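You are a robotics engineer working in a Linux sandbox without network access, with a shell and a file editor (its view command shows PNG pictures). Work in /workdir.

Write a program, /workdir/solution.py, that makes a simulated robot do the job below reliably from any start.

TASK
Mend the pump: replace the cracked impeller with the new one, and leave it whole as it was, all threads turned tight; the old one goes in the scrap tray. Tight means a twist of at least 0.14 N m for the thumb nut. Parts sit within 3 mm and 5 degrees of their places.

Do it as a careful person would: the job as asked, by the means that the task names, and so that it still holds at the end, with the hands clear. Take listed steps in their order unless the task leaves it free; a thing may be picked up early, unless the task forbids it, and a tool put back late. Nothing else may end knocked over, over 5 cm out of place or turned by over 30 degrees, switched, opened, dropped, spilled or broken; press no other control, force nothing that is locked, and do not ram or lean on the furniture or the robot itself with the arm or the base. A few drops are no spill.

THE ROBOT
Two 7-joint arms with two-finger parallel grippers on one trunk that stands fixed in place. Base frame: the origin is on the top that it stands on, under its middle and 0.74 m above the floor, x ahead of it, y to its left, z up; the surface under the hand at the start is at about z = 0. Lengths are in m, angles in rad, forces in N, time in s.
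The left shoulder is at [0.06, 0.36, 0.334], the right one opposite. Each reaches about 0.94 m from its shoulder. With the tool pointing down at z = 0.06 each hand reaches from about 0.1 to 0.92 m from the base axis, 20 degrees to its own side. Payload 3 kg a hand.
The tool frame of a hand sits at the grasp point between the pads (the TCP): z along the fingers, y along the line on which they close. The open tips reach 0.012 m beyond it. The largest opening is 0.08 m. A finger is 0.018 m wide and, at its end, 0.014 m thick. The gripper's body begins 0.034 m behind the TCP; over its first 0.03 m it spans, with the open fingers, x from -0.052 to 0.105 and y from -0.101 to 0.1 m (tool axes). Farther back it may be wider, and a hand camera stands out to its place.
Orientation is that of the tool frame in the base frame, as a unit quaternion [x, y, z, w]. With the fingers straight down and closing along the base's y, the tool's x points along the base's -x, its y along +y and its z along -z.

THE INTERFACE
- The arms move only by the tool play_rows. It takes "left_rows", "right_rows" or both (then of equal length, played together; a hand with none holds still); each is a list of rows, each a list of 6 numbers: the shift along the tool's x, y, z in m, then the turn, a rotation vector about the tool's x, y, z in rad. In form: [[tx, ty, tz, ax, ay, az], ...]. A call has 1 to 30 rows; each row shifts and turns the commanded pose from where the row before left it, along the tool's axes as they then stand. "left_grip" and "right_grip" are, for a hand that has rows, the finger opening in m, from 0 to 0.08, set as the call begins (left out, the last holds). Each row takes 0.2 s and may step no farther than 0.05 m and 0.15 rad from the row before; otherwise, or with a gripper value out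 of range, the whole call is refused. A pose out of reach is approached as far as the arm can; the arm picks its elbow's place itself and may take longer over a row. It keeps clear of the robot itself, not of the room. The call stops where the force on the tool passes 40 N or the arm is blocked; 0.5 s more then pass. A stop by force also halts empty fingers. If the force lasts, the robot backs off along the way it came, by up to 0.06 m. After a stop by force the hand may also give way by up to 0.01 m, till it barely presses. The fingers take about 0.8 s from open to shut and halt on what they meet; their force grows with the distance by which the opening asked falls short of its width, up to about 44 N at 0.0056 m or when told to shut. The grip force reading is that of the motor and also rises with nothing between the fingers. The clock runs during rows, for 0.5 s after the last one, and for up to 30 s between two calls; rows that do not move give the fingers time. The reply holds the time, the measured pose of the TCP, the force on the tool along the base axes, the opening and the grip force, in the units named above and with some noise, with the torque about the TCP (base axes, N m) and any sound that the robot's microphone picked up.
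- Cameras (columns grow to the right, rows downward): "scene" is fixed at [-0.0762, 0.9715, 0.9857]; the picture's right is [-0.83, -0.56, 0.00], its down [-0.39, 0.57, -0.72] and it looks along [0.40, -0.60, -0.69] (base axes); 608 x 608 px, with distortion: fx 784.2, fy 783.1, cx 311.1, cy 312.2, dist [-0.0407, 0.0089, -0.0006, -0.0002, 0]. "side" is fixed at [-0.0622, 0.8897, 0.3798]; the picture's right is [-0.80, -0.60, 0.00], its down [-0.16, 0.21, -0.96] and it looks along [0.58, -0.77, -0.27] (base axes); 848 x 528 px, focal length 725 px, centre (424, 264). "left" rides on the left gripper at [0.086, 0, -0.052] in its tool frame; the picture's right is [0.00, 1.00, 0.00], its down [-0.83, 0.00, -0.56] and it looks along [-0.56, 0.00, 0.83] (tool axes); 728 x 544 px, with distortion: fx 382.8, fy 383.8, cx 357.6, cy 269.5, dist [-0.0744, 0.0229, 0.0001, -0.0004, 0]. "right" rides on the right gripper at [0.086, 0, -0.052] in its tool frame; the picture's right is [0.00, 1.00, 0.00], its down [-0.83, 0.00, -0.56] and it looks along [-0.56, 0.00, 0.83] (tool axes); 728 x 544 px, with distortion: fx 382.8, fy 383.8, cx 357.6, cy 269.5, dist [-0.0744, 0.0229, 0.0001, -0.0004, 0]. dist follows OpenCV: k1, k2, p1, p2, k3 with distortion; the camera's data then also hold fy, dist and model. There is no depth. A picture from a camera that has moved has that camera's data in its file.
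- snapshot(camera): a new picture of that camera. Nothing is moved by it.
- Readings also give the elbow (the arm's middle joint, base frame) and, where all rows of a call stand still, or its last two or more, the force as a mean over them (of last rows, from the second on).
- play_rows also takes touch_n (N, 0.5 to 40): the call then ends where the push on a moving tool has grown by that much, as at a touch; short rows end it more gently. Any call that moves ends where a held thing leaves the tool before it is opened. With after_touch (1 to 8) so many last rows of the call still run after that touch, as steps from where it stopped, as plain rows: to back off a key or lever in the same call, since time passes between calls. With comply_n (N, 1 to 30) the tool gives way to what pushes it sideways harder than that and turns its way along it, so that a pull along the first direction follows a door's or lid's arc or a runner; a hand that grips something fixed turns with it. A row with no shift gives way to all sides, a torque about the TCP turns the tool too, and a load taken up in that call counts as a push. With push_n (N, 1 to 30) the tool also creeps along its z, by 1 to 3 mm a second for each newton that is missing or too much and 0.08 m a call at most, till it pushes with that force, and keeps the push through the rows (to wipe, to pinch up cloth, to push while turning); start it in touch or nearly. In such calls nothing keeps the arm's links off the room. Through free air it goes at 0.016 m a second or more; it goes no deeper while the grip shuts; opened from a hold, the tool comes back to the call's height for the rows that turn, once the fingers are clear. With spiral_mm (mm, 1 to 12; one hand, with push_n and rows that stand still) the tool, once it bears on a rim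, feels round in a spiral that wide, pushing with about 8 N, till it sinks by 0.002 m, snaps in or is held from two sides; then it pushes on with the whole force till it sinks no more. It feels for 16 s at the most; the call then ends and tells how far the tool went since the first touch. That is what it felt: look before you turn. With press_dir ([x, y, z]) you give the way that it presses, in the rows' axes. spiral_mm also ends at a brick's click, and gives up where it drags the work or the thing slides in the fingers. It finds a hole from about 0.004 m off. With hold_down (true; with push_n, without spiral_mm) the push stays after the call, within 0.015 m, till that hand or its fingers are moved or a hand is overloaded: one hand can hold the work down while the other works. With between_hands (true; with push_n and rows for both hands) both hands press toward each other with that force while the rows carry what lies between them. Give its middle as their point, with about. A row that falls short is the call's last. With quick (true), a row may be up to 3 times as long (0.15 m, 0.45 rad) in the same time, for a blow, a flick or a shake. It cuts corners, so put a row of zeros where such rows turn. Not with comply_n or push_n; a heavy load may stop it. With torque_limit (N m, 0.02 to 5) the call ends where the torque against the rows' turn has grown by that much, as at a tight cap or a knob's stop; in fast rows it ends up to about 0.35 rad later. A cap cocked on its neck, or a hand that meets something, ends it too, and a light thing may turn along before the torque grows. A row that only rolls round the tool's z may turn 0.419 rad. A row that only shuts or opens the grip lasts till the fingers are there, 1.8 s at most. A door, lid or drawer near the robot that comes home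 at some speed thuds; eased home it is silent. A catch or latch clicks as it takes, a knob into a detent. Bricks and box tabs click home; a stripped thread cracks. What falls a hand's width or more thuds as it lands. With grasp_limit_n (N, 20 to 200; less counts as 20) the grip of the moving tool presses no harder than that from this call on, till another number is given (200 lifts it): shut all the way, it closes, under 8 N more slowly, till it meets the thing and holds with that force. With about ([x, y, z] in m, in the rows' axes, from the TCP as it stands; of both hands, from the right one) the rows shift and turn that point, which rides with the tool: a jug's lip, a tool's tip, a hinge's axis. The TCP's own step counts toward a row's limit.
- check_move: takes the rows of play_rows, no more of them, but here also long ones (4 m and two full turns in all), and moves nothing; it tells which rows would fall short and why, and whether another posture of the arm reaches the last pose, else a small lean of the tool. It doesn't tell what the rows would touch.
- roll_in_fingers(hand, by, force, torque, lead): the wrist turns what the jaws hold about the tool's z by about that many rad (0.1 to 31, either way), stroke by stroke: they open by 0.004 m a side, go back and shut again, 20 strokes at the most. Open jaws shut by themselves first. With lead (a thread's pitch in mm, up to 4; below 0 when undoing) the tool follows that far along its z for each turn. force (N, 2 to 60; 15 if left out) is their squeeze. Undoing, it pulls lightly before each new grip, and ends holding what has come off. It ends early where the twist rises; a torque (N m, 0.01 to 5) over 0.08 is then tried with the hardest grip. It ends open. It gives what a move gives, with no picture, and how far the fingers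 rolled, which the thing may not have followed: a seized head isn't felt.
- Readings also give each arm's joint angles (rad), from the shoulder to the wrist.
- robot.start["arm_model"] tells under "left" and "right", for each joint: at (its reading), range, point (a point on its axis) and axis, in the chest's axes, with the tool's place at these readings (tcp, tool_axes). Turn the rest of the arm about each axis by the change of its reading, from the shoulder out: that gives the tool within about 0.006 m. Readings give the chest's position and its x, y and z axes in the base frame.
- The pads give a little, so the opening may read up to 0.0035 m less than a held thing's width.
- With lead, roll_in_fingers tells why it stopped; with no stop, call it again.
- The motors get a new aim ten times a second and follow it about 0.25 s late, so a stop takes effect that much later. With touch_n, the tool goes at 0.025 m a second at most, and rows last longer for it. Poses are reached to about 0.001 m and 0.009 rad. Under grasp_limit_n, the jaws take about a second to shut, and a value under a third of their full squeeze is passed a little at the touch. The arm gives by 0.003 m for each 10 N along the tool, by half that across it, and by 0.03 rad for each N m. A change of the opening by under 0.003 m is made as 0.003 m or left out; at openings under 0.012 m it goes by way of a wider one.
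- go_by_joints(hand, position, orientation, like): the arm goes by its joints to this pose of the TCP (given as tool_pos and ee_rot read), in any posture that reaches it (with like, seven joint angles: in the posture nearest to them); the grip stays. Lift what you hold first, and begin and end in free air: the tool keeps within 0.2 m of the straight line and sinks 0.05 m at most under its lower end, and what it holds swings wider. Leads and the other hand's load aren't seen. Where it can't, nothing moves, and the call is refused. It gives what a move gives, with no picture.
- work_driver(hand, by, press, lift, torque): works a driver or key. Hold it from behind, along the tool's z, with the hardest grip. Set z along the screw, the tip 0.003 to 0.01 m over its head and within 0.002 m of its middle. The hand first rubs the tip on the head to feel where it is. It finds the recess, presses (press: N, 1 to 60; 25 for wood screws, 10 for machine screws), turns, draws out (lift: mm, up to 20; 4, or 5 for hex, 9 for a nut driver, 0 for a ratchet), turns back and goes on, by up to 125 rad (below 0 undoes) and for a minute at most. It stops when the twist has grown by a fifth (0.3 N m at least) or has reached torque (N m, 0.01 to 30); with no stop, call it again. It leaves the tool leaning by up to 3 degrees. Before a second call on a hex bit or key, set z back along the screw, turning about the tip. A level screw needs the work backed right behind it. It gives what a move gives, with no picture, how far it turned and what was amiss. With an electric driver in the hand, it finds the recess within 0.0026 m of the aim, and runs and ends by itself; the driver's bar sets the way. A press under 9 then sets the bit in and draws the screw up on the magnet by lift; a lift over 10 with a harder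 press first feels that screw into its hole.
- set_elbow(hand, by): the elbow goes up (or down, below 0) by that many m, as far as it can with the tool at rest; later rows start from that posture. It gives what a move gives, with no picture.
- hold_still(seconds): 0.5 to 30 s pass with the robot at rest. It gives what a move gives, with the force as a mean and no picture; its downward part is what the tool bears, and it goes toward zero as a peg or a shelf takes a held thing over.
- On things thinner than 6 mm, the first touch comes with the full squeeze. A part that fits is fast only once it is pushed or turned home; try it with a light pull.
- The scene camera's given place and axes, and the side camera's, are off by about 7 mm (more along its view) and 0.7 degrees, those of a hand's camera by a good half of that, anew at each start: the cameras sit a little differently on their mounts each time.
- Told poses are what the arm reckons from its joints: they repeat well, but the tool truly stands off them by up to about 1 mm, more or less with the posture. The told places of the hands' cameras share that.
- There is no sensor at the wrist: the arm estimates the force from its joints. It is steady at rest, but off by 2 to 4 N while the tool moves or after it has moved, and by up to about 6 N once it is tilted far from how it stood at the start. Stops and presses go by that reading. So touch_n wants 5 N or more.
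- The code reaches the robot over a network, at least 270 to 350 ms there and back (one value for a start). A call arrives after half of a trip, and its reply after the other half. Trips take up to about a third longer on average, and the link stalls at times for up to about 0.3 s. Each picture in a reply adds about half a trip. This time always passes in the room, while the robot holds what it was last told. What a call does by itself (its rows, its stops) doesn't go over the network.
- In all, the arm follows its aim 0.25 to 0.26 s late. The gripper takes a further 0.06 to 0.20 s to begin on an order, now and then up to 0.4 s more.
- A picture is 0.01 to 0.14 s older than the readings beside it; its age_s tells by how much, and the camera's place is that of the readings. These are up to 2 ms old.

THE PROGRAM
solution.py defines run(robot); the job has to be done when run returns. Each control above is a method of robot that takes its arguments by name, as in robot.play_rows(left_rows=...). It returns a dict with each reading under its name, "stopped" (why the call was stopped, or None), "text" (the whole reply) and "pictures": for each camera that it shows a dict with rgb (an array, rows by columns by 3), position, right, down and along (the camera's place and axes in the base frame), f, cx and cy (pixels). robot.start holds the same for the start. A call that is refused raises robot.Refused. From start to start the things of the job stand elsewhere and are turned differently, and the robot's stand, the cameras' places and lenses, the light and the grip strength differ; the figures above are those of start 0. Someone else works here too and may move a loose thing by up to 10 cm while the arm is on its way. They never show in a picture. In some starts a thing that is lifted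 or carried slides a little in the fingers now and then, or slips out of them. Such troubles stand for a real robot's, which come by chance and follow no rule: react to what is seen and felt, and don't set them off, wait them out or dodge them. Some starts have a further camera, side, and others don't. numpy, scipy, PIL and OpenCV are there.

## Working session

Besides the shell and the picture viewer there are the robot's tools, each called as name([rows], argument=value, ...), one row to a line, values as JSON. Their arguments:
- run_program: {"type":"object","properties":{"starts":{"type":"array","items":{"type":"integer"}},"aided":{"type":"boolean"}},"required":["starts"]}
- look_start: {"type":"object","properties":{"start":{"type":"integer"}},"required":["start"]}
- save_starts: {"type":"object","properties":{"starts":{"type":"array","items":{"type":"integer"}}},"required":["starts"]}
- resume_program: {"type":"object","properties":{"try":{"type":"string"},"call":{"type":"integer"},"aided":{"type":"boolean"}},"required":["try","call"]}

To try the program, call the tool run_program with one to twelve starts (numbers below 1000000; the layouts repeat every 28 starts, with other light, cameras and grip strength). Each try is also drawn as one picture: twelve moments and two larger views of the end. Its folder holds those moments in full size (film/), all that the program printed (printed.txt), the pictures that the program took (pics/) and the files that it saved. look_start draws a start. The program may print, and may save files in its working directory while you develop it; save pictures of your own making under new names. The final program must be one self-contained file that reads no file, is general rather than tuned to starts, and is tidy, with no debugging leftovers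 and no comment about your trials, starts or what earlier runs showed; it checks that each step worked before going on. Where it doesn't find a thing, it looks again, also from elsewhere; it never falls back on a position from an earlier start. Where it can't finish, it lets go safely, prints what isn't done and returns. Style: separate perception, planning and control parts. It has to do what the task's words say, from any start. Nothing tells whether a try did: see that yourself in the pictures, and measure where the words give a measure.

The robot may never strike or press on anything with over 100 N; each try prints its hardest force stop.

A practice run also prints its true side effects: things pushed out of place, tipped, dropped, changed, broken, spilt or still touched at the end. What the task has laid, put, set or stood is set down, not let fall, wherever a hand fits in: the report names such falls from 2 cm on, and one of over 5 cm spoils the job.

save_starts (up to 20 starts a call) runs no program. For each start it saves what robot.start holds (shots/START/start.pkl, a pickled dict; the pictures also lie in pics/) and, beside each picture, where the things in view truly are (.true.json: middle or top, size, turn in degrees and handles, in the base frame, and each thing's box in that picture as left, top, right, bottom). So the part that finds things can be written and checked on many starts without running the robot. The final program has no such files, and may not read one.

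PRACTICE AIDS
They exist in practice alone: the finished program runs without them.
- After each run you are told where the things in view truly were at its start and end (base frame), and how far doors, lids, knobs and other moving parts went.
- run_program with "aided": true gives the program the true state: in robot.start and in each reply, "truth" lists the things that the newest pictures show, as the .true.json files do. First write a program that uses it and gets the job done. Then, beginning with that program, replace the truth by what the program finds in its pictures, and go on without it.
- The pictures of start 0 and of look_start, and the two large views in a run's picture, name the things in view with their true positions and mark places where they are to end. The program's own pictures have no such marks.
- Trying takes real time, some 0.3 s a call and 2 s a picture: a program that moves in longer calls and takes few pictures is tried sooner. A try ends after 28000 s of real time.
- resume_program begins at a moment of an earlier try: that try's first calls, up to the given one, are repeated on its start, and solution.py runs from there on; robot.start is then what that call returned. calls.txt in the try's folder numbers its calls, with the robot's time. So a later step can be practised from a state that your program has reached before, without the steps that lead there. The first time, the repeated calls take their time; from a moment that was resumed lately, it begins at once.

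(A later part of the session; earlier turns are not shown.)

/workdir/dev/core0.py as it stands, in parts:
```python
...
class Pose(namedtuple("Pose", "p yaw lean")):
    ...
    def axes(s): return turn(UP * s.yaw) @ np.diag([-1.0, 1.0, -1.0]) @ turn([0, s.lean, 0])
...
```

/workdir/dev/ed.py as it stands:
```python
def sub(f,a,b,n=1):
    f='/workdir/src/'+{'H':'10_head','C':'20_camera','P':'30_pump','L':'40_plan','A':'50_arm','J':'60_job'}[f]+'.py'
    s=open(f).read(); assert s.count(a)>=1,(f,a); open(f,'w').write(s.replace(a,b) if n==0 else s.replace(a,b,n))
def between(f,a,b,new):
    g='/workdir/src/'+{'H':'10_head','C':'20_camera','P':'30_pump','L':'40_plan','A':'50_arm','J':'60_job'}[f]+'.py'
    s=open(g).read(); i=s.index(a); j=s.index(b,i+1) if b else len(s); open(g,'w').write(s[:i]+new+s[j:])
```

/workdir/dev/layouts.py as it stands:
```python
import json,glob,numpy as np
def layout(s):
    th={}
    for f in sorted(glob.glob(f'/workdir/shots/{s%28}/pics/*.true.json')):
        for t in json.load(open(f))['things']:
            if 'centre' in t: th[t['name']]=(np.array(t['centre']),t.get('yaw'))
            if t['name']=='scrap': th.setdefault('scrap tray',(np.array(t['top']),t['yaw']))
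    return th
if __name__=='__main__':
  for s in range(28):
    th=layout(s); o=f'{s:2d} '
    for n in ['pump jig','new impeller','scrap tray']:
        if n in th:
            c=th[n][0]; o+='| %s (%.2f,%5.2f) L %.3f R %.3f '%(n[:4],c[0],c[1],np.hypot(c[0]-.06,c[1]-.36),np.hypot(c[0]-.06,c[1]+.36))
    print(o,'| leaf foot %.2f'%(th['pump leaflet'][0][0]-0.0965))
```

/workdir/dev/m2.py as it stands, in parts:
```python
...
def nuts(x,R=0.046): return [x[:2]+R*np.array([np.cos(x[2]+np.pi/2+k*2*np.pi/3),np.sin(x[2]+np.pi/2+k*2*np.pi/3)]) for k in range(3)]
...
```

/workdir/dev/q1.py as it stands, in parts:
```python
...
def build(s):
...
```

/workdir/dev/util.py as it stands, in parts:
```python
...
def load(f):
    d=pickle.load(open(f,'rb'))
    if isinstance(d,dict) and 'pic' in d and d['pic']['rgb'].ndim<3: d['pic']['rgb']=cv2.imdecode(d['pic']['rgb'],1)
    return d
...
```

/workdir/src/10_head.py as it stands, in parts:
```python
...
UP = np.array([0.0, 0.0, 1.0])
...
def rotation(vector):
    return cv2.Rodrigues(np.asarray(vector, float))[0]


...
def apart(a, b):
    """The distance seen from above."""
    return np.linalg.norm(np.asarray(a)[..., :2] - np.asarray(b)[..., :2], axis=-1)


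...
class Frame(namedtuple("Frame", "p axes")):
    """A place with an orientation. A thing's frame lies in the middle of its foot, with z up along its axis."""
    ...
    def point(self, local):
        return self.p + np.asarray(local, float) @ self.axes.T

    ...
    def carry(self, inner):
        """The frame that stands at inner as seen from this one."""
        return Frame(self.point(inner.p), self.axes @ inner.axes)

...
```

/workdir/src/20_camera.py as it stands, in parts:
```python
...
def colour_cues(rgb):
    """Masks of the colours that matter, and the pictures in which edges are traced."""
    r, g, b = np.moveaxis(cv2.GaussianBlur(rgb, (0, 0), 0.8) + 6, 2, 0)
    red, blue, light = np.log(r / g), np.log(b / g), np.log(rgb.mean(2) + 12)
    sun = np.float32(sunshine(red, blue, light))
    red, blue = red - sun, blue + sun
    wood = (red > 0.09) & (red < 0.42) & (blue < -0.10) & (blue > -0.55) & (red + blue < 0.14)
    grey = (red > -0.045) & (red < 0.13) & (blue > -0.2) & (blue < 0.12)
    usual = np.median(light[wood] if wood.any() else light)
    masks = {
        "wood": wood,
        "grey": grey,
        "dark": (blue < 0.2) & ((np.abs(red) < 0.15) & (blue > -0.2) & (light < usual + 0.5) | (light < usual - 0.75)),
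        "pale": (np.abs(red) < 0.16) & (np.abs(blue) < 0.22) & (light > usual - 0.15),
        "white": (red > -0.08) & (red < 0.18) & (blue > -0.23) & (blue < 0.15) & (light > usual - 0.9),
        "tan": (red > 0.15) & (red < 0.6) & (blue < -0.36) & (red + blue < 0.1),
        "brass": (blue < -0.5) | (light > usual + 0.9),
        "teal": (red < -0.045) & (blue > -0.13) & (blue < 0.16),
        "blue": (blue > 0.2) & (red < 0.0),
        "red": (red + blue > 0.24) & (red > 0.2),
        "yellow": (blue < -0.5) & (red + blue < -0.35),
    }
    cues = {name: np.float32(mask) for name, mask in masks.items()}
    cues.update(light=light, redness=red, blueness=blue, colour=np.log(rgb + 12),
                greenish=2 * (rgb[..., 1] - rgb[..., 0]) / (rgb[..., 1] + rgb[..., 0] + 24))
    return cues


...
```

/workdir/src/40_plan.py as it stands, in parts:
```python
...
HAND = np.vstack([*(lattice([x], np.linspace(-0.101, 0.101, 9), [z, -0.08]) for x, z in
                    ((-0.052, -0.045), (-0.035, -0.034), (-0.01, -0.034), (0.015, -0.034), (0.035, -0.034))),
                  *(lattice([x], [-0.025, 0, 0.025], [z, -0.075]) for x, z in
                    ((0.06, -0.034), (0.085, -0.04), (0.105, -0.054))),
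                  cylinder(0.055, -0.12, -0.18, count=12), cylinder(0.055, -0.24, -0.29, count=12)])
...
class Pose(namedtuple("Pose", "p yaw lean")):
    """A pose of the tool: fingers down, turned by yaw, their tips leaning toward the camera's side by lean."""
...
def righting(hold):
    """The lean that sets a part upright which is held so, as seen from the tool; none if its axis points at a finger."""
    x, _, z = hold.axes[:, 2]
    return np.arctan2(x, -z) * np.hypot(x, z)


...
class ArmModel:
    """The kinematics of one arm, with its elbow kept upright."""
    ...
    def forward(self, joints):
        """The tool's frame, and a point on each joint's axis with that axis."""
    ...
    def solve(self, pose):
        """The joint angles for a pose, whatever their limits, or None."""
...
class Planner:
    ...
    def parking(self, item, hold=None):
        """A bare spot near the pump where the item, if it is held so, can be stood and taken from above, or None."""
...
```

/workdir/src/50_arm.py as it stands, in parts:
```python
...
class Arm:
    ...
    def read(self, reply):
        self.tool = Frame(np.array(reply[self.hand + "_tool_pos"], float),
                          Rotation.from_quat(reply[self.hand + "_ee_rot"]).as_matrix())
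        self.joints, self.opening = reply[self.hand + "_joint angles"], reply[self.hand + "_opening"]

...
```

View /workdir/pics/a.png

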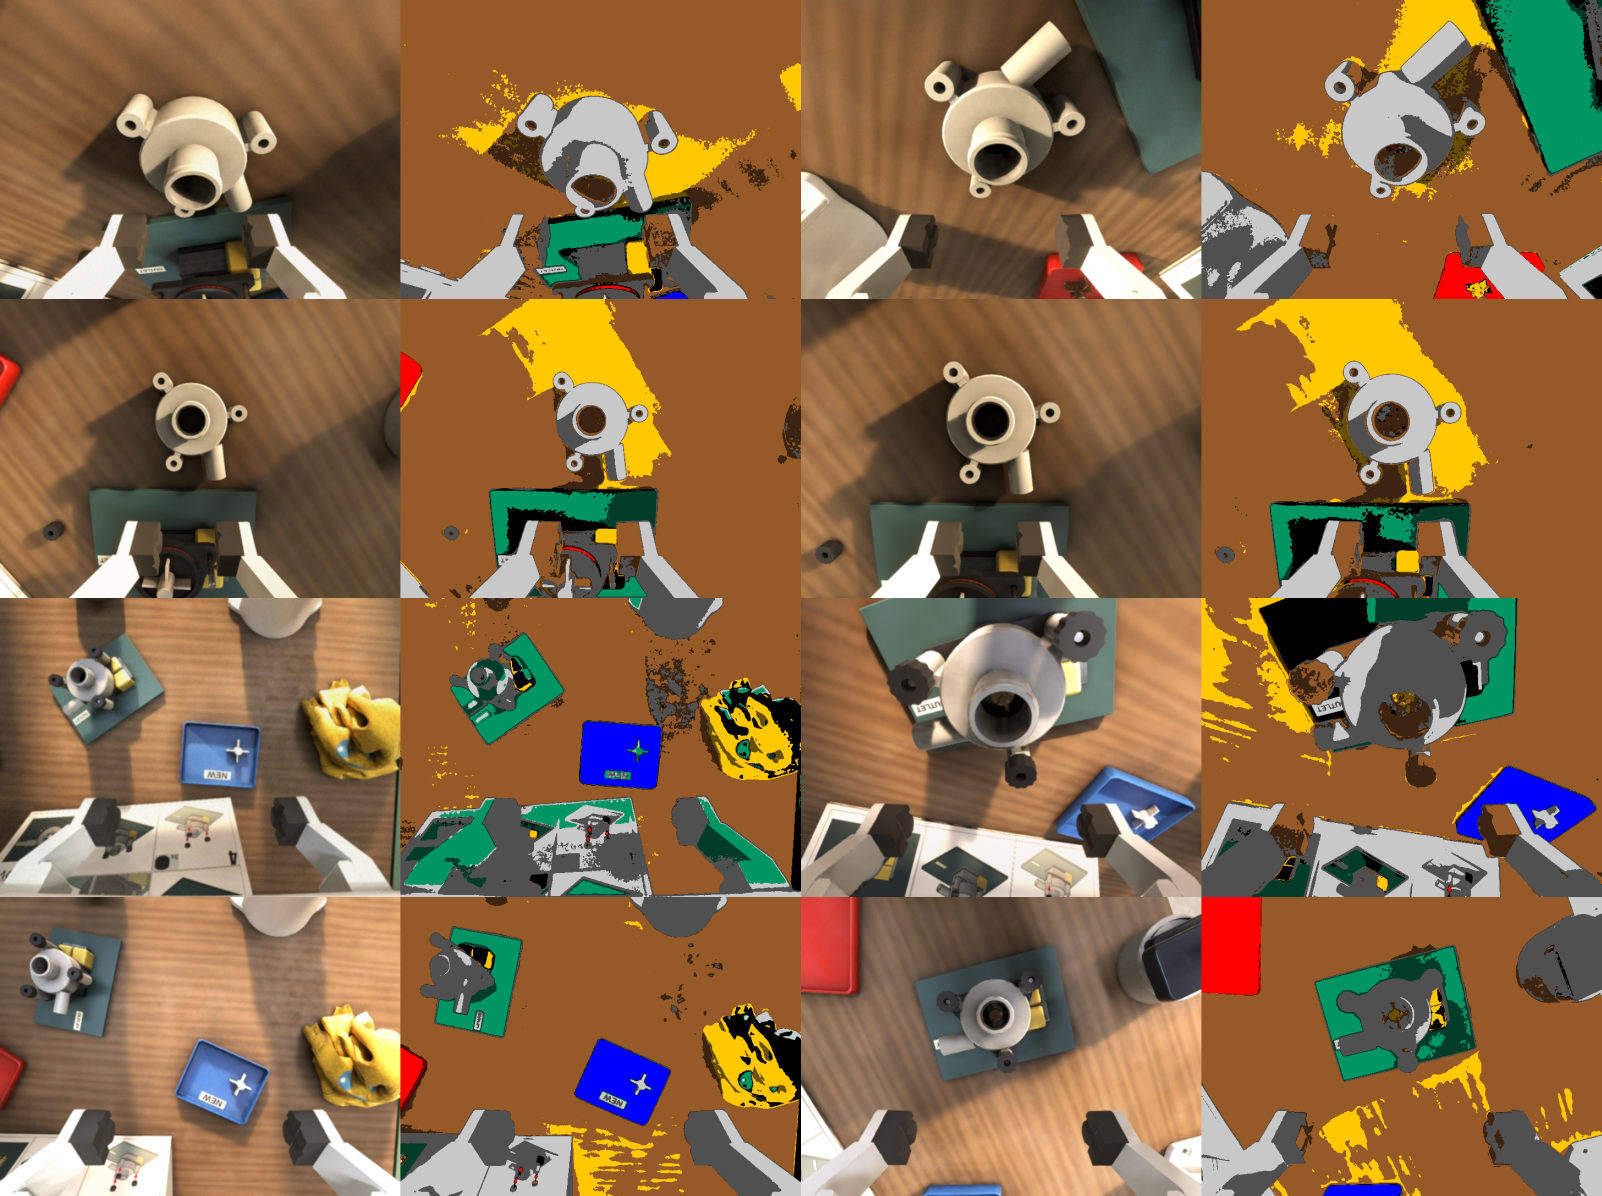

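```bash
cd /workdir && python - <<'E'
exec(open('/workdir/dev/ed.py').read())
between('C','    grey = (red > -0.045)','        "pale"','''    teal = (red + blue < -0.085) & (red < 0.0) & (blue > -0.3) & (blue < 0.16)
    usual = np.median(light[wood] if wood.any() else light)
    blackish = (red > -0.15) & (red - blue < 0.34 + 0.16 * np.maximum(usual - light, 0)) & (red < 0.2) & (light < usual + 0.5)
    masks = {
        "wood": wood,
        "teal": teal,
        "grey": ~teal & (red > -0.1) & (red < 0.14) & (blue > -0.21) & (blue < 0.14),
        "dark": (blue < 0.2) & (blue > -0.27) & blackish | (blue < 0.2) & (light < usual - 0.75),
''')
sub('C','''        "teal": (red < -0.045) & (blue > -0.13) & (blue < 0.16),\n''','')
sub('C','''"white": (red > -0.08)''','''"white": (red > -0.12)''')
E
cat dev/refus.py; cat dev/q1.py
```

```text
exec(open('/workdir/dev/util.py').read())
st=load('/workdir/shots/0/start.pkl'); M={h:ArmModel(st,h) for h in ('left','right')}
np.set_printoptions(precision=2,suppress=True,linewidth=250)
for f in sorted(glob.glob('/workdir/runs/0[23]*/log.pkl')):
    L=pickle.load(open(f,'rb'))
    for a,b in zip(L,L[1:]):
        if b['n']-a['n']>1 and 'goal' in a:
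            h=a['hand']; g=Pose(*a['goal']); q=M[h].solve(g)
            if q is None: print(f[14:-8],a['n'],h,g,'noIK'); continue
            P=M[h].forward(q)[1]; o=M['left' if h=='right' else 'right']
            cur=[e for e in L if e['n']<=a['n'] and h+'_tool_pos' in e['r']][-1]['r']
            print(f[14:-8],a['n'],h[0],'from',np.array(cur[h+'_tool_pos']),np.array(cur[h+'_joint angles']),'to',g.p,'y%.2f l%.2f'%g[1:],'q',q,'wrist',P[5],'elb',P[3])
print(M['left'].limits.T)
exec(open('/workdir/dev/util.py').read())
sys.path.insert(0,'/workdir/dev')
from layouts import layout
def build(s):
    th=layout(s); st=load(f'/workdir/shots/{s}/start.pkl'); sc=Scene()
    F=lambda n:upright(at_height(th[n][0],0),np.radians(th[n][1] or 0))
    sc.pump=F('pump jig'); lf=F('pump leaflet'); y=lf.yaw+np.pi/2
    sc.leaflet=upright(lf.p-0.0965*level(y),y)
    sc.trays={'blue':F('spares tray' if 'spares tray' in th else 'new impeller'),'red':F('scrap tray')}
    if 'yellow t-shirt' in th: sc.cloth=cylinder(0.08,0,0,at_height(th['yellow t-shirt'][0],0))
    sc.new.place=upright(at_height(th['new impeller'][0],.004))
    g=Grid(sc.pump.p,0.45,0.005); P=g.points; free=np.ones(P.shape[:2],bool)
    for f,size in [(sc.pump,PLATE_SIZE)]+[(t,TRAY_SIZE) for t in sc.trays.values()]: free&=~(np.abs(f.local(P)[...,:2])<size/2).all(-1)
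    l=sc.leaflet.local(P); free&=~((l[...,0]>0)&(np.abs(l[...,1])<.21))
    free&=(P[...,0]>0.06)&(P[...,0]<0.55)&(np.abs(P[...,1])<0.53)
    for c in ([.06,.36],[.06,-.36]): free&=apart(P,c)>0.13
    room=cv2.distanceTransform(np.uint8(free),cv2.DIST_L2,5)*g.cell
    sc.table=P[::2,::2].reshape(-1,3),room[::2,::2].ravel()
    M={h:ArmModel(st,h) for h in ('left','right')}
    return sc,{'left':Planner(M['left'],M['right'],sc),'right':Planner(M['right'],M['left'],sc)}
if __name__=='__main__':
  for s in map(int,sys.argv[1:]) if sys.argv[1:] else range(28):
    t0=time.time()
    try: sc,PL=build(s)
    except KeyError as e: print(s,'missing',e); continue
    h=max(PL,key=lambda h:apart(PL[h].model.shoulder,sc.pump.p)); P=PL[h]; o=f'{s:2d} {h[0]} '
    for hh in PL:
        vs=[PL[hh].viewpoint(sc.pump.p+UP*.1,.105,t,le) for t,le in ((0,(.45,.25,0)),(.9,(0,.25,.45)),(-.8,(0,.25,.45)),(-2.5,(0,-.25)),(2.5,(0,-.25)))]
        o+=hh[0]+':'+''.join('-' if v is None else str(int(abs(v.lean)*10)) for v in vs)+' '
    for n in sc.nuts:
        p=P.turning(n); o+=' nut '+('NONE' if p is None else '%.3f'%min(P.room(p.turned(a),n) for a in np.linspace(-.85,.85,5)))
    for it in sc.items[:4]:
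        it.parking=P.parking(it); o+=' '+('NONE' if it.parking is None else '%.2f'%apart(it.parking,sc.pump.p))
    for it in sc.items[:4]:
        it.fitted=False; it.place=upright(it.parking) if it.parking is not None else None
    for it,src in ((sc.old,sc.pump.carry(sc.old.seat)),(sc.new,sc.new.place)):
      for hh in PL:
        r='-'
        for lean in LEANS[:5]:
            g=next(PL[hh].grips(it,src,lean),None)
            if g is None: continue
            hold=g.frame.relative(src)
            e=PL[hh].setting(it,hold,sc.trays['red'].p+UP*.004) if it is sc.old else PL[hh].fitting(it,hold)
            if e is not None: r='%.2f(%d,%d)'%(lean,PL[hh].room(g,it)*1e3,PL[hh].room(e,it)*1e3); break
        o+=f' {it.part.name[0]}{hh[0]}:{r}'
    print(o,'%.0fs'%(time.time()-t0))
```

```bash
cd /workdir && cat > dev/refus2.py <<'E'
exec(open('/workdir/dev/util.py').read())
np.set_printoptions(precision=2,suppress=True,linewidth=250)
rows=[]; seen=set()
for f in sorted(glob.glob('/workdir/runs/0[23]*/log.pkl')):
    if int(f[14:17])<25: continue
    s=int(f.split('start')[1].split('/')[0])%28
    st=load(f'/workdir/shots/{s}/start.pkl'); M={h:ArmModel(st,h) for h in ('left','right')}
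    L=pickle.load(open(f,'rb')); cur={h:np.array(st[h+'_joint angles']) for h in M}
    for a,b in zip(L,L[1:]+[None]):
        prev=dict(cur)
        if 'left_joint angles' in a['r']: cur={h:np.array(a['r'][h+'_joint angles']) for h in M}
        if a['name']=='go_by_joints':
            h=a['kw']['hand']; rows.append((f[14:-8],a['n'],h,0,prev[h],np.array(a['kw']['like']),cur[h],M[h]))
        if b and b['n']-a['n']>1 and 'goal' in a:
            h=a['hand']; q=M[h].solve(Pose(*a['goal']))
            if q is not None: rows.append((f[14:-8],a['n'],h,1,cur[h],q,q,M[h]))
out=[]
for name,n,h,ref,q0,q1,qe,m in rows:
    key=(name,h,ref,*np.round(np.r_[q0,q1],1))
    if key in seen: continue
    seen.add(key); F=[]
    for q in np.linspace(q0,q1,9):
        t,P,_=m.forward(q); H=t.point(HAND)
        F.append([apart(P[5],[0,0]),apart(P[6],[0,0]),apart(H,[0,0]).min(),apart(np.linspace(P[3],P[5],6),[0,0]).min(),P[5][2],np.linalg.norm(P[5]-[.06,.36*(-1 if h=='left' else 1),.334])])
    F=np.array(F); i=F[:,0].argmin()
    out.append((name,n,h[0],ref,F.min(0),F[-1],F[i,4],q1,np.abs(qe-q1).max()))
pickle.dump(out,open('/tmp/ref.pkl','wb'))
print(len(out),sum(o[3] for o in out))
for o in out:
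    if o[3]: print(o[0],o[1],o[2],'min',o[4][[0,1,2,3,5]],'z%.2f'%o[6],'end',o[5][:3],'q',o[7][[1,3,4,5,6]])
A=np.array([o[4] for o in out if not o[3]]); print(np.quantile(A,[0,.001,.003,.01,.03,.1],axis=0).round(3))
E
python dev/refus2.py
```

```text
2848 19
025_start30 292 r min [0.14 0.2  0.1  0.11 0.37] z0.56 end [0.14 0.2  0.1 ] q [-0.09  2.12 -0.    1.12  1.96]
025_start43 263 r min [0.18 0.22 0.13 0.18 0.27] z0.34 end [0.18 0.22 0.13] q [ 0.1   2.55 -0.    0.49 -0.  ]
025_start54 257 r min [0.35 0.4  0.28 0.19 0.27] z0.58 end [0.4  0.49 0.39] q [0.96 1.22 0.3  0.9  1.74]
026_start28 299 r min [0.17 0.2  0.07 0.13 0.29] z0.30 end [0.17 0.2  0.07] q [ 0.45  2.25 -1.24  0.32 -1.21]
026_start40 309 r min [0.14 0.21 0.1  0.11 0.37] z0.56 end [0.14 0.21 0.1 ] q [-0.08  2.11 -0.    1.12 -3.53]
026_start51 305 r min [0.09 0.14 0.03 0.05 0.27] z0.39 end [0.09 0.14 0.03] q [0.13 2.34 0.   0.93 0.  ]
026_start58 312 r min [0.13 0.2  0.1  0.1  0.37] z0.56 end [0.13 0.2  0.1 ] q [-0.1   2.13 -0.    1.12  1.96]
030_start0 317 r min [0.16 0.23 0.13 0.12 0.37] z0.56 end [0.16 0.23 0.13] q [-0.06  2.08  0.    1.12  1.18]
030_start15 291 r min [0.41 0.42 0.29 0.35 0.64] z0.29 end [0.41 0.42 0.29] q [ 0.16  2.66  0.    0.87 -3.14]
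030_start15 293 r min [0.4  0.42 0.31 0.34 0.61] z0.28 end [0.4  0.42 0.32] q [ 0.26  2.58  1.01  0.66 -2.63]
030_start3 478 r min [0.21 0.26 0.12 0.17 0.3 ] z0.27 end [0.24 0.29 0.12] q [ 0.43  2.12 -1.63  0.61 -0.84]
030_start3 480 r min [0.21 0.28 0.15 0.17 0.28] z0.29 end [0.27 0.32 0.15] q [ 0.7   1.9  -1.7   0.61 -0.76]
031_start11 446 r min [0.24 0.32 0.21 0.17 0.38] z0.60 end [0.24 0.32 0.21] q [ 0.11  1.79 -0.    1.25 -0.79]
031_start11 468 r min [0.25 0.31 0.15 0.17 0.29] z0.33 end [0.3  0.32 0.15] q [ 0.56  1.92 -2.06  0.31 -0.81]
031_start26 542 l min [0.42 0.41 0.29 0.36 0.67] z0.29 end [0.42 0.41 0.29] q [0.05 2.87 1.44 0.86 0.3 ]
031_start5 379 l min [0.08 0.16 0.05 0.05 0.3 ] z0.30 end [0.08 0.16 0.05] q [ 0.32  2.36 -0.    0.46  0.  ]
031_start5 384 l min [0.07 0.15 0.04 0.05 0.3 ] z0.38 end [0.07 0.15 0.04] q [ 0.11  2.39 -0.    0.64 -0.  ]
031_start9 432 l min [0.11 0.19 0.08 0.08 0.27] z0.39 end [0.11 0.19 0.08] q [ 0.17  2.29 -1.18  0.92 -0.9 ]
036_start224 36 r min [0.4  0.48 0.37 0.19 0.27] z0.38 end [0.4  0.48 0.37] q [ 0.79  1.29  0.    1.06 -0.  ]
[[0.09 0.12 0.02 0.05 0.22 0.19]
 [0.09 0.13 0.04 0.07 0.25 0.23]
 [0.11 0.14 0.04 0.09 0.26 0.24]
 [0.12 0.15 0.04 0.1  0.26 0.26]
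 [0.13 0.16 0.06 0.12 0.28 0.27]
 [0.16 0.19 0.09 0.14 0.31 0.29]]
```

```bash
cd /workdir && cat dev/lg.py; for s in 14 2 17; do echo "--- $s"; cat runs/031_start$s/printed.txt | cut -c1-170 | uniq -c | head -24; grep -n SETBACK runs/031_start$s/note.txt | awk '{print $3}' | tr '\n' ' '; echo; done
```

```text
import pickle,sys,numpy as np
np.set_printoptions(precision=4,suppress=True,linewidth=250)
def show(run,a,b,name=None,only=None):
    for e in pickle.load(open(f'/workdir/runs/{run}/log.pkl','rb')):
        if not a<=e['n']<=b: continue
        r=e['r']; st='>'.join(e['stack'][-2:])
        if only and only not in '>'.join(e['stack']): continue
        if e['name']=='snapshot': o='look '+st
        else:
            h=e['hand']; p=np.array(r[h+'_tool_pos'])
            o='%s %s %s e%s y%.2f l%.2f F%s Mz%.2f op%.4f'%(h[0],'J' if e['name']=='go_by_joints' else e['stack'][-1] if e['stack'][-1]!='slide' else e['stack'][-2],p,np.round((p-e['cmd'])*1e3,1),e['goal'][1],e['goal'][2],np.array(r[h+'_contact_force']),r[h+'_moment'][2],r[h+'_opening'])
            if r['stopped']: o+=' STOP' if 'asked' in r['stopped'] else ' STOP '+r['stopped'][:90]
            x=[l for l in r['text'].split('\n') if not l.startswith(('head pan','left_','right_','chest','time_s','truth','left joints','right joints','stopped'))]
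            if x: o+=' '+'|'.join(x)[:100]
        if name:
            t=[t for t in r.get('truth',[]) if name in t['name'] and 'centre' in t]
            if t and e['name']!='snapshot': t=sorted(t,key=lambda t:np.linalg.norm(np.array(t['centre'])-p))[:1]
            o+=''.join(' T%s %d %d'%(t['centre'],t['yaw'],t['tilt']) for t in t)
        print(e['n'],o)
if __name__=='__main__': show(sys.argv[1],int(sys.argv[2]),int(sys.argv[3]),*sys.argv[4:])
--- 14
      1 DROP 86 thumb nut set [0.299 0.23  0.095] lean -0.85 [([0.31, 0.239, 0.007], 180)]
      1 take off thumb nut 1: the thumb nut slipped out of the fingers
      1 DROP 159 thumb nut set [ 0.231 -0.033  0.136] lean 0.94 [([0.197, -0.107, 0.007], 0)]
      1 take off thumb nut 2: the thumb nut slipped out of the fingers
      1 DROP 232 thumb nut set [ 0.261 -0.033  0.097] lean -0.81 [([0.26, -0.026, 0.01], 44)]
      1 take off thumb nut 3: the thumb nut slipped out of the fingers
      1 fit the new impeller: the new impeller has been moved
      1 screw on thumb nut 1: something is in the hand's way
     10 screw on thumb nut 3: there is no room for the thumb nut
      3 put the parts down: there is no room for the thumb nut
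      1 Not done: screw on thumb nut 3; tighten thumb nut 1; tighten thumb nut 2; tighten thumb nut 3; check the pump; draw the hands clear
87 160 233 284 360 536 546 
--- 2
      1 DROP 85 thumb nut set [0.313 0.228 0.141] lean 0.68 [([0.32, 0.242, 0.007], 0)]
      1 take off thumb nut 1: the thumb nut slipped out of the fingers
      1 DROP 219 thumb nut set [0.363 0.204 0.148] lean 0.71 [([0.392, 0.204, 0.007], 180)]
      1 take off thumb nut 3: the thumb nut slipped out of the fingers
      1 DROP 281 new impeller pick [0.281 0.404 0.115] lean 0.98 [([0.268, 0.413, 0.015], 0)]
      1 fit the new impeller: the new impeller slipped out of the fingers
      1 screw on thumb nut 1: stopped in row 5 (right hand): the force on the tool passed its limit at 40 N (the readings are from after the stop); the commanded pose is now the 
     10 screw on thumb nut 3: there is no free way for the hand
      2 draw the hands clear: there is no free way for the hand
      1 Not done: screw on thumb nut 3; tighten thumb nut 1; tighten thumb nut 2; tighten thumb nut 3; check the pump; draw the hands clear
86 220 282 363 531 533 535 537 537 537 537 537 537 537 537 537 
--- 17
      1 DROP 85 thumb nut set [0.23  0.005 0.132] lean -0.93 [([0.212, -0.048, 0.017], 180)]
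      1 take off thumb nut 1: the thumb nut slipped out of the fingers
      1 DROP 216 thumb nut set [0.275 0.003 0.111] lean -0.77 [([0.263, -0.015, 0.007], 0)]
      1 take off thumb nut 3: the thumb nut slipped out of the fingers
      1 DROP 297 new impeller pick [0.146 0.053 0.14 ] lean -0.65 [([0.104, 0.072, 0.012], 139)]
      2 fit the new impeller: the new impeller slipped out of the fingers
      8 fit the new impeller: the new impeller has been moved
      1 Not done: fit the new impeller; put the housing back; screw on thumb nut 1; screw on thumb nut 2; screw on thumb nut 3; tighten thumb nut 1; tighten thumb nut 2; tighten 
86 217 298 315 343 349 356 362 369 375 382 388 
```

```bash
cd /workdir && python dev/lg.py 031_start14 526 540 nut | cut -c1-200; echo; python dev/lg.py 031_start2 522 538 nut | cut -c1-200; python dev/lg.py 031_start2 360 364 nut | cut -c1-260; echo; grep -A24 'call 315' runs/031_start17/note.txt | cut -c1-120;  python dev/lg.py 031_start17 308 316 new | cut -c1-200
```

```text
526 r stroke [0.1851 0.1448 0.0986] e[-0.2 -0.3 -0.7] y1.37 l0.00 F[ 0.5  1.2 -0.3] Mz0.05 op0.0183 T[0.185, 0.145, 0.091] 20 0
527 r grip [0.1851 0.1448 0.0986] e[-0.2 -0.3 -0.7] y1.37 l0.00 F[ 1.2  1.4 -0.8] Mz0.08 op0.0282 T[0.185, 0.145, 0.091] 20 0
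528 r rise [0.1849 0.1448 0.1348] e[-0.4 -0.3  0.5] y1.37 l0.00 F[ 2.   0.2 -1. ] Mz-0.04 op0.0282 T[0.185, 0.145, 0.091] 20 0
529 r grip [0.1849 0.1449 0.1346] e[-0.4 -0.2  0.3] y1.37 l0.00 F[ 2.   0.1 -0.9] Mz-0.04 op0.0282 T[0.185, 0.145, 0.091] 20 0
530 r J [ 0.2605 -0.0263  0.1345] e[-0.4 -0.5  0.8] y1.58 l0.00 F[ 1.3  0.5 -0.9] Mz0.06 op0.0282 T[0.26, -0.026, 0.01] -10 44
531 r lower [ 0.2605 -0.0256  0.0584] e[-0.4  0.2 -0.3] y1.58 l0.00 F[3.  0.6 1.1] Mz0.16 op0.0282 T[0.26, -0.026, 0.01] -10 44
532 look pick_up>pick_up T[0.258, 0.114, 0.091] 115 0 T[0.185, 0.145, 0.091] 20 0 T[0.26, -0.026, 0.01] -10 44
533 r pick_up [ 0.2605 -0.0257  0.0586] e[-0.3  0.3 -0.1] y1.58 l0.00 F[3.1 0.6 1.1] Mz0.16 op0.0282 T[0.26, -0.026, 0.01] -10 44
534 r lower [ 0.2605 -0.0255  0.0183] e[-0.3  0.5 -0.4] y1.58 l0.00 F[2.1 0.4 0.4] Mz0.15 op0.0282 T[0.26, -0.026, 0.01] -10 44
535 r grip [ 0.2605 -0.0255  0.018 ] e[-0.3  0.5 -0.7] y1.58 l0.00 F[2. 1. 1.] Mz0.16 op0.0186 T[0.261, -0.026, 0.01] -16 44
536 r rise [ 0.2601 -0.0264  0.0481] e[-0.7 -0.4 -0.6] y1.58 l0.00 F[ 2.  -0.2 -2.4] Mz0.03 op0.0186 T[0.26, -0.027, 0.04] -16 44
537 r recover [ 0.2606 -0.0262  0.0942] e[-0.2 -0.2  0.5] y1.58 l0.00 F[ 2.1 -2.  -2.4] Mz-0.05 op0.0186 T[0.261, -0.027, 0.086] -16 44
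538 r recover [ 0.2603 -0.0265  0.1397] e[-0.5 -0.5  1. ] y1.58 l0.00 F[ 2.1  0.6 -0.2] Mz-0.04 op0.0186 T[0.26, -0.027, 0.132] -15 44
539 r recover [ 0.2608 -0.0263  0.1609] e[ 0.  -0.3  0.9] y1.58 l0.00 F[1.2 0.9 1.1] Mz-0.14 op0.0186 T[0.261, -0.027, 0.153] -15 44
540 r recover [ 0.2608 -0.0263  0.1607] e[ 0.  -0.3  0.7] y1.58 l0.00 F[1.3 0.8 1.1] Mz-0.15 op0.0186 T[0.261, -0.027, 0.153] -15 44

522 l grip [ 0.4246 -0.1052  0.0174] e[ 0.1  0.3 -0.7] y-1.37 l0.00 F[-1.  -0.9  0.8] Mz-0.04 op0.0209 stops so far: 1, the hardest at 40 N T[0.425, -0.105, 0.01] -147 90
523 l rise [ 0.4249 -0.1059  0.0471] e[ 0.4 -0.4 -1. ] y-1.37 l0.00 F[-2.7 -0.3 -0.4] Mz-0.02 op0.0209 stops so far: 1, the hardest at 40 N T[0.425, -0.106, 0.039] -147 90
524 l travel [ 0.4244 -0.105   0.1975] e[-0.1  0.5 -0.6] y-1.37 l0.00 F[ 0.  -2.3 -0.3] Mz0.00 op0.0209 stops so far: 1, the hardest at 40 N T[0.425, -0.105, 0.19] -147 90
525 l J [ 0.4216 -0.1145  0.1983] e[-0.2  0.2  0.2] y-0.92 l0.85 F[-2.5 -1.3 -1.7] Mz-0.27 op0.0209 stops so far: 1, the hardest at 40 N T[0.419, -0.11, 0.193] -129 45
526 l lower [ 0.4211 -0.1146  0.0564] e[-0.7  0.1  0.8] y-0.92 l0.85 F[-3.6 -1.5  0.1] Mz-0.37 op0.0209 stops so far: 1, the hardest at 40 N T[0.418, -0.11, 0.051] -129 46
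527 look park>set_down T[0.273, 0.053, 0.091] 146 0 T[0.227, 0.118, 0.091] -14 0 T[0.418, -0.11, 0.051] -129 46
528 l lower [ 0.4215 -0.1139  0.0176] e[-0.3  0.8  0. ] y-0.92 l0.85 F[-3.8 -3.  -1.8] Mz-0.47 op0.0209 stops so far: 1, the hardest at 40 N T[0.418, -0.109, 0.012] -129 45
529 l grip [ 0.4216 -0.1141  0.0178] e[-0.2  0.6  0.2] y-0.92 l0.85 F[-3.7 -3.1 -1.5] Mz-0.48 op0.0306 stops so far: 1, the hardest at 40 N T[0.421, -0.105, 0.01] -128 47
530 l rise [ 0.4211 -0.1135  0.0536] e[-0.7  1.2  1. ] y-0.92 l0.85 F[-3.6 -1.4 -1.7] Mz-0.37 op0.0306 stops so far: 1, the hardest at 40 N T[0.421, -0.105, 0.01] -128 47
531 look park>set_down T[0.273, 0.053, 0.091] 146 0 T[0.227, 0.118, 0.091] -14 0 T[0.421, -0.105, 0.01] -128 47
532 l grip [ 0.421  -0.1135  0.0532] e[-0.8  1.2  0.6] y-0.92 l0.85 F[-3.5 -1.5 -1.7] Mz-0.38 op0.0428 stops so far: 1, the hardest at 40 N T[0.421, -0.105, 0.01] -128 47
533 l rise [ 0.4215 -0.1137  0.0882] e[-0.3  1.   0.6] y-0.92 l0.85 F[-4.2 -0.6 -0.9] Mz-0.46 op0.0428 stops so far: 1, the hardest at 40 N T[0.421, -0.105, 0.01] -128 47
534 l grip [ 0.4215 -0.1139  0.0882] e[-0.3  0.8  0.6] y-0.92 l0.85 F[-4.3 -0.6 -1.2] Mz-0.46 op0.0547 stops so far: 1, the hardest at 40 N T[0.421, -0.105, 0.01] -128 47
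535 l rise [ 0.4214 -0.1138  0.1237] e[-0.4  0.9  1.1] y-0.92 l0.85 F[-2.  -0.4 -1.5] Mz-0.05 op0.0547 stops so far: 1, the hardest at 40 N T[0.421, -0.105, 0.01] -128 47
536 l grip [ 0.4213 -0.1138  0.1235] e[-0.5  0.9  0.9] y-0.92 l0.85 F[-2.  -0.5 -1.5] Mz-0.06 op0.0666 stops so far: 1, the hardest at 40 N T[0.421, -0.105, 0.01] -128 47
537 l rise [ 0.4213 -0.1139  0.1581] e[-0.5  0.8  0.5] y-0.92 l0.85 F[-3.6 -1.1 -1.3] Mz-0.25 op0.0666 stops so far: 1, the hardest at 40 N T[0.421, -0.105, 0.01] -128 47
360 r stroke [0.2715 0.0551 0.1349] e[ 0.   0.1 -0.1] y3.57 l0.00 F[-0.1 -0.8 -1.7] Mz-0.07 op0.0184 T[0.271, 0.055, 0.127] 133 0
361 r bear_on [0.2715 0.0551 0.1347] e[ 0.   0.1 -0.3] y3.57 l0.00 F[-0.1 -0.5 -1.9] Mz-0.03 op0.0184 T[0.271, 0.055, 0.127] 134 0
362 r lower [0.2713 0.0554 0.1111] e[-0.2  0.4  0.1] y3.57 l0.00 F[-0.4 -1.6 -0.3] Mz0.04 op0.0184 T[0.271, 0.055, 0.103] 134 0
363 r lower [0.2726 0.0543 0.1048] e[0. 0. 0.] y3.57 l0.00 F[-0.7  0.1  0. ] Mz0.02 op0.0184 STOP stopped in row 5 (right hand): the force on the tool passed its limit at 40 N (the reading stops so far: 1, the hardest at 40 N T[0.272, 0.055, 0.097] 133 0
364 r recover [0.2722 0.0547 0.1519] e[-0.4  0.4  2.1] y3.57 l0.00 F[ 0.4 -0.9  0. ] Mz0.02 op0.0184 stops so far: 1, the hardest at 40 N T[0.272, 0.055, 0.144] 133 0

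SETBACK call 315 the new impeller slipped out of the fingers
   319 find_part new impeller [0.122  0.0511 0.02  ] yaw 169.9 tilt 136.9
   321 find_part new impeller [0.1221 0.0512 0.02  ] yaw 169.8 tilt 136.9
   326 find_part new impeller [0.1233 0.0526 0.0201] yaw 170.2 tilt 139.2
   334 shows_ground wood True
   338 find_part new impeller [0.1329 0.0695 0.0164] yaw -62.4 tilt 90.0
   343 find_part new impeller [0.1287 0.0566 0.0164] yaw 117.8 tilt 90.0
SETBACK call 343 the new impeller has been moved
   349 find_part new impeller [0.1333 0.0698 0.0164] yaw -62.2 tilt 90.0
SETBACK call 349 the new impeller has been moved
   356 find_part new impeller [0.1287 0.0566 0.0164] yaw 117.7 tilt 90.0
SETBACK call 356 the new impeller has been moved
   362 find_part new impeller [0.1332 0.0699 0.0164] yaw -61.9 tilt 90.0
SETBACK call 362 the new impeller has been moved
   369 find_part new impeller [0.1288 0.0566 0.0164] yaw 117.6 tilt 90.0
SETBACK call 369 the new impeller has been moved
   375 find_part new impeller [0.1333 0.0702 0.0164] yaw -62.1 tilt 90.0
SETBACK call 375 the new impeller has been moved
   382 find_part new impeller [0.1286 0.0564 0.0164] yaw 117.6 tilt 90.0
SETBACK call 382 the new impeller has been moved
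   388 find_part new impeller [0.1334 0.07   0.0164] yaw -62.3 tilt 90.0
SETBACK call 388 the new impeller has been moved
== put the parts down call 388 t 988.7
== let go call 390 t 995.9
== draw the hands clear call 390 t 995.9
308 r travel [0.103  0.1164 0.0919] e[ 0.1  0.4 -0.1] y1.48 l0.25 F[-0.4  0.8  0.8] Mz-0.11 op0.0538 T[0.104, 0.072, 0.012] 0 139
309 r J [0.105  0.072  0.0921] e[0.  0.1 0.1] y-0.14 l0.85 F[ 1.2  0.3 -0.4] Mz-0.07 op0.0538 T[0.104, 0.072, 0.012] 0 139
310 r lower [0.105  0.0721 0.0617] e[ 0.   0.2 -0.3] y-0.14 l0.85 F[1.5 0.  0.3] Mz-0.08 op0.0538 T[0.104, 0.072, 0.012] 0 139
311 look pick_up>pick_up T[0.104, 0.072, 0.012] 0 139
312 r pick_up [0.1049 0.0721 0.0618] e[-0.5 -0.  -0.2] y-0.14 l0.85 F[1.4 0.1 0.2] Mz-0.06 op0.0538 T[0.104, 0.072, 0.012] 0 139
313 r lower [0.1055 0.0721 0.0225] e[ 0.1 -0.   0.5] y-0.14 l0.85 F[-0.2  0.2 -0.3] Mz-0.06 op0.0538 T[0.104, 0.072, 0.012] 0 139
314 r grip [0.1036 0.0733 0.0265] e[-1.8  1.2  4.5] y-0.14 l0.85 F[-3.8  1.4 14.1] Mz-0.07 op0.0277 T[0.106, 0.076, 0.014] 0 126
315 r rise [0.1052 0.072  0.0515] e[0. 0. 0.] y-0.14 l0.85 F[ 1.2  2.  -1.1] Mz0.05 op0.0000 STOP stopped in row 4 (right hand): the held thing left the tool; the commanded pose is now the T[0.115, 0.
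316 r grip [0.1052 0.072  0.0516] e[0.  0.  0.1] y-0.14 l0.85 F[ 1.4  1.7 -1.2] Mz0.04 op0.0120 T[0.119, 0.057, 0.012] -2 139
```

```bash
cd /workdir && python - <<'E'
exec(open('/workdir/dev/q1.py').read().split("if __name__")[0])
L=pickle.load(open('runs/031_start14/log.pkl','rb'))
e=[e for e in L if e['n']==538][0]; hold=Frame(*e['hold']); print(righting(hold),hold.axes[:,2],hold.p)
sc,PL=build(14); nut=sc.nuts[2]; nut.fitted=False
for h in PL:
    t0=time.time(); print(h,PL[h].parking(nut,hold),time.time()-t0)
    flip=Frame(np.zeros(3),rotation(UP*np.pi)).carry(hold); t0=time.time(); print(h,'flip',PL[h].parking(nut,flip),time.time()-t0)
E
```

```text
0.860818834384075 [ 0.7576 -0.0861 -0.647 ] [-0.0047  0.0003  0.0123]
left [ 0.214 -0.04   0.   ] 5.811158895492554
left flip [ 0.194 -0.03   0.   ] 3.943822145462036
right [0.354 0.25  0.   ] 15.608560800552368
right flip [0.314 0.21  0.   ] 5.038613557815552
```

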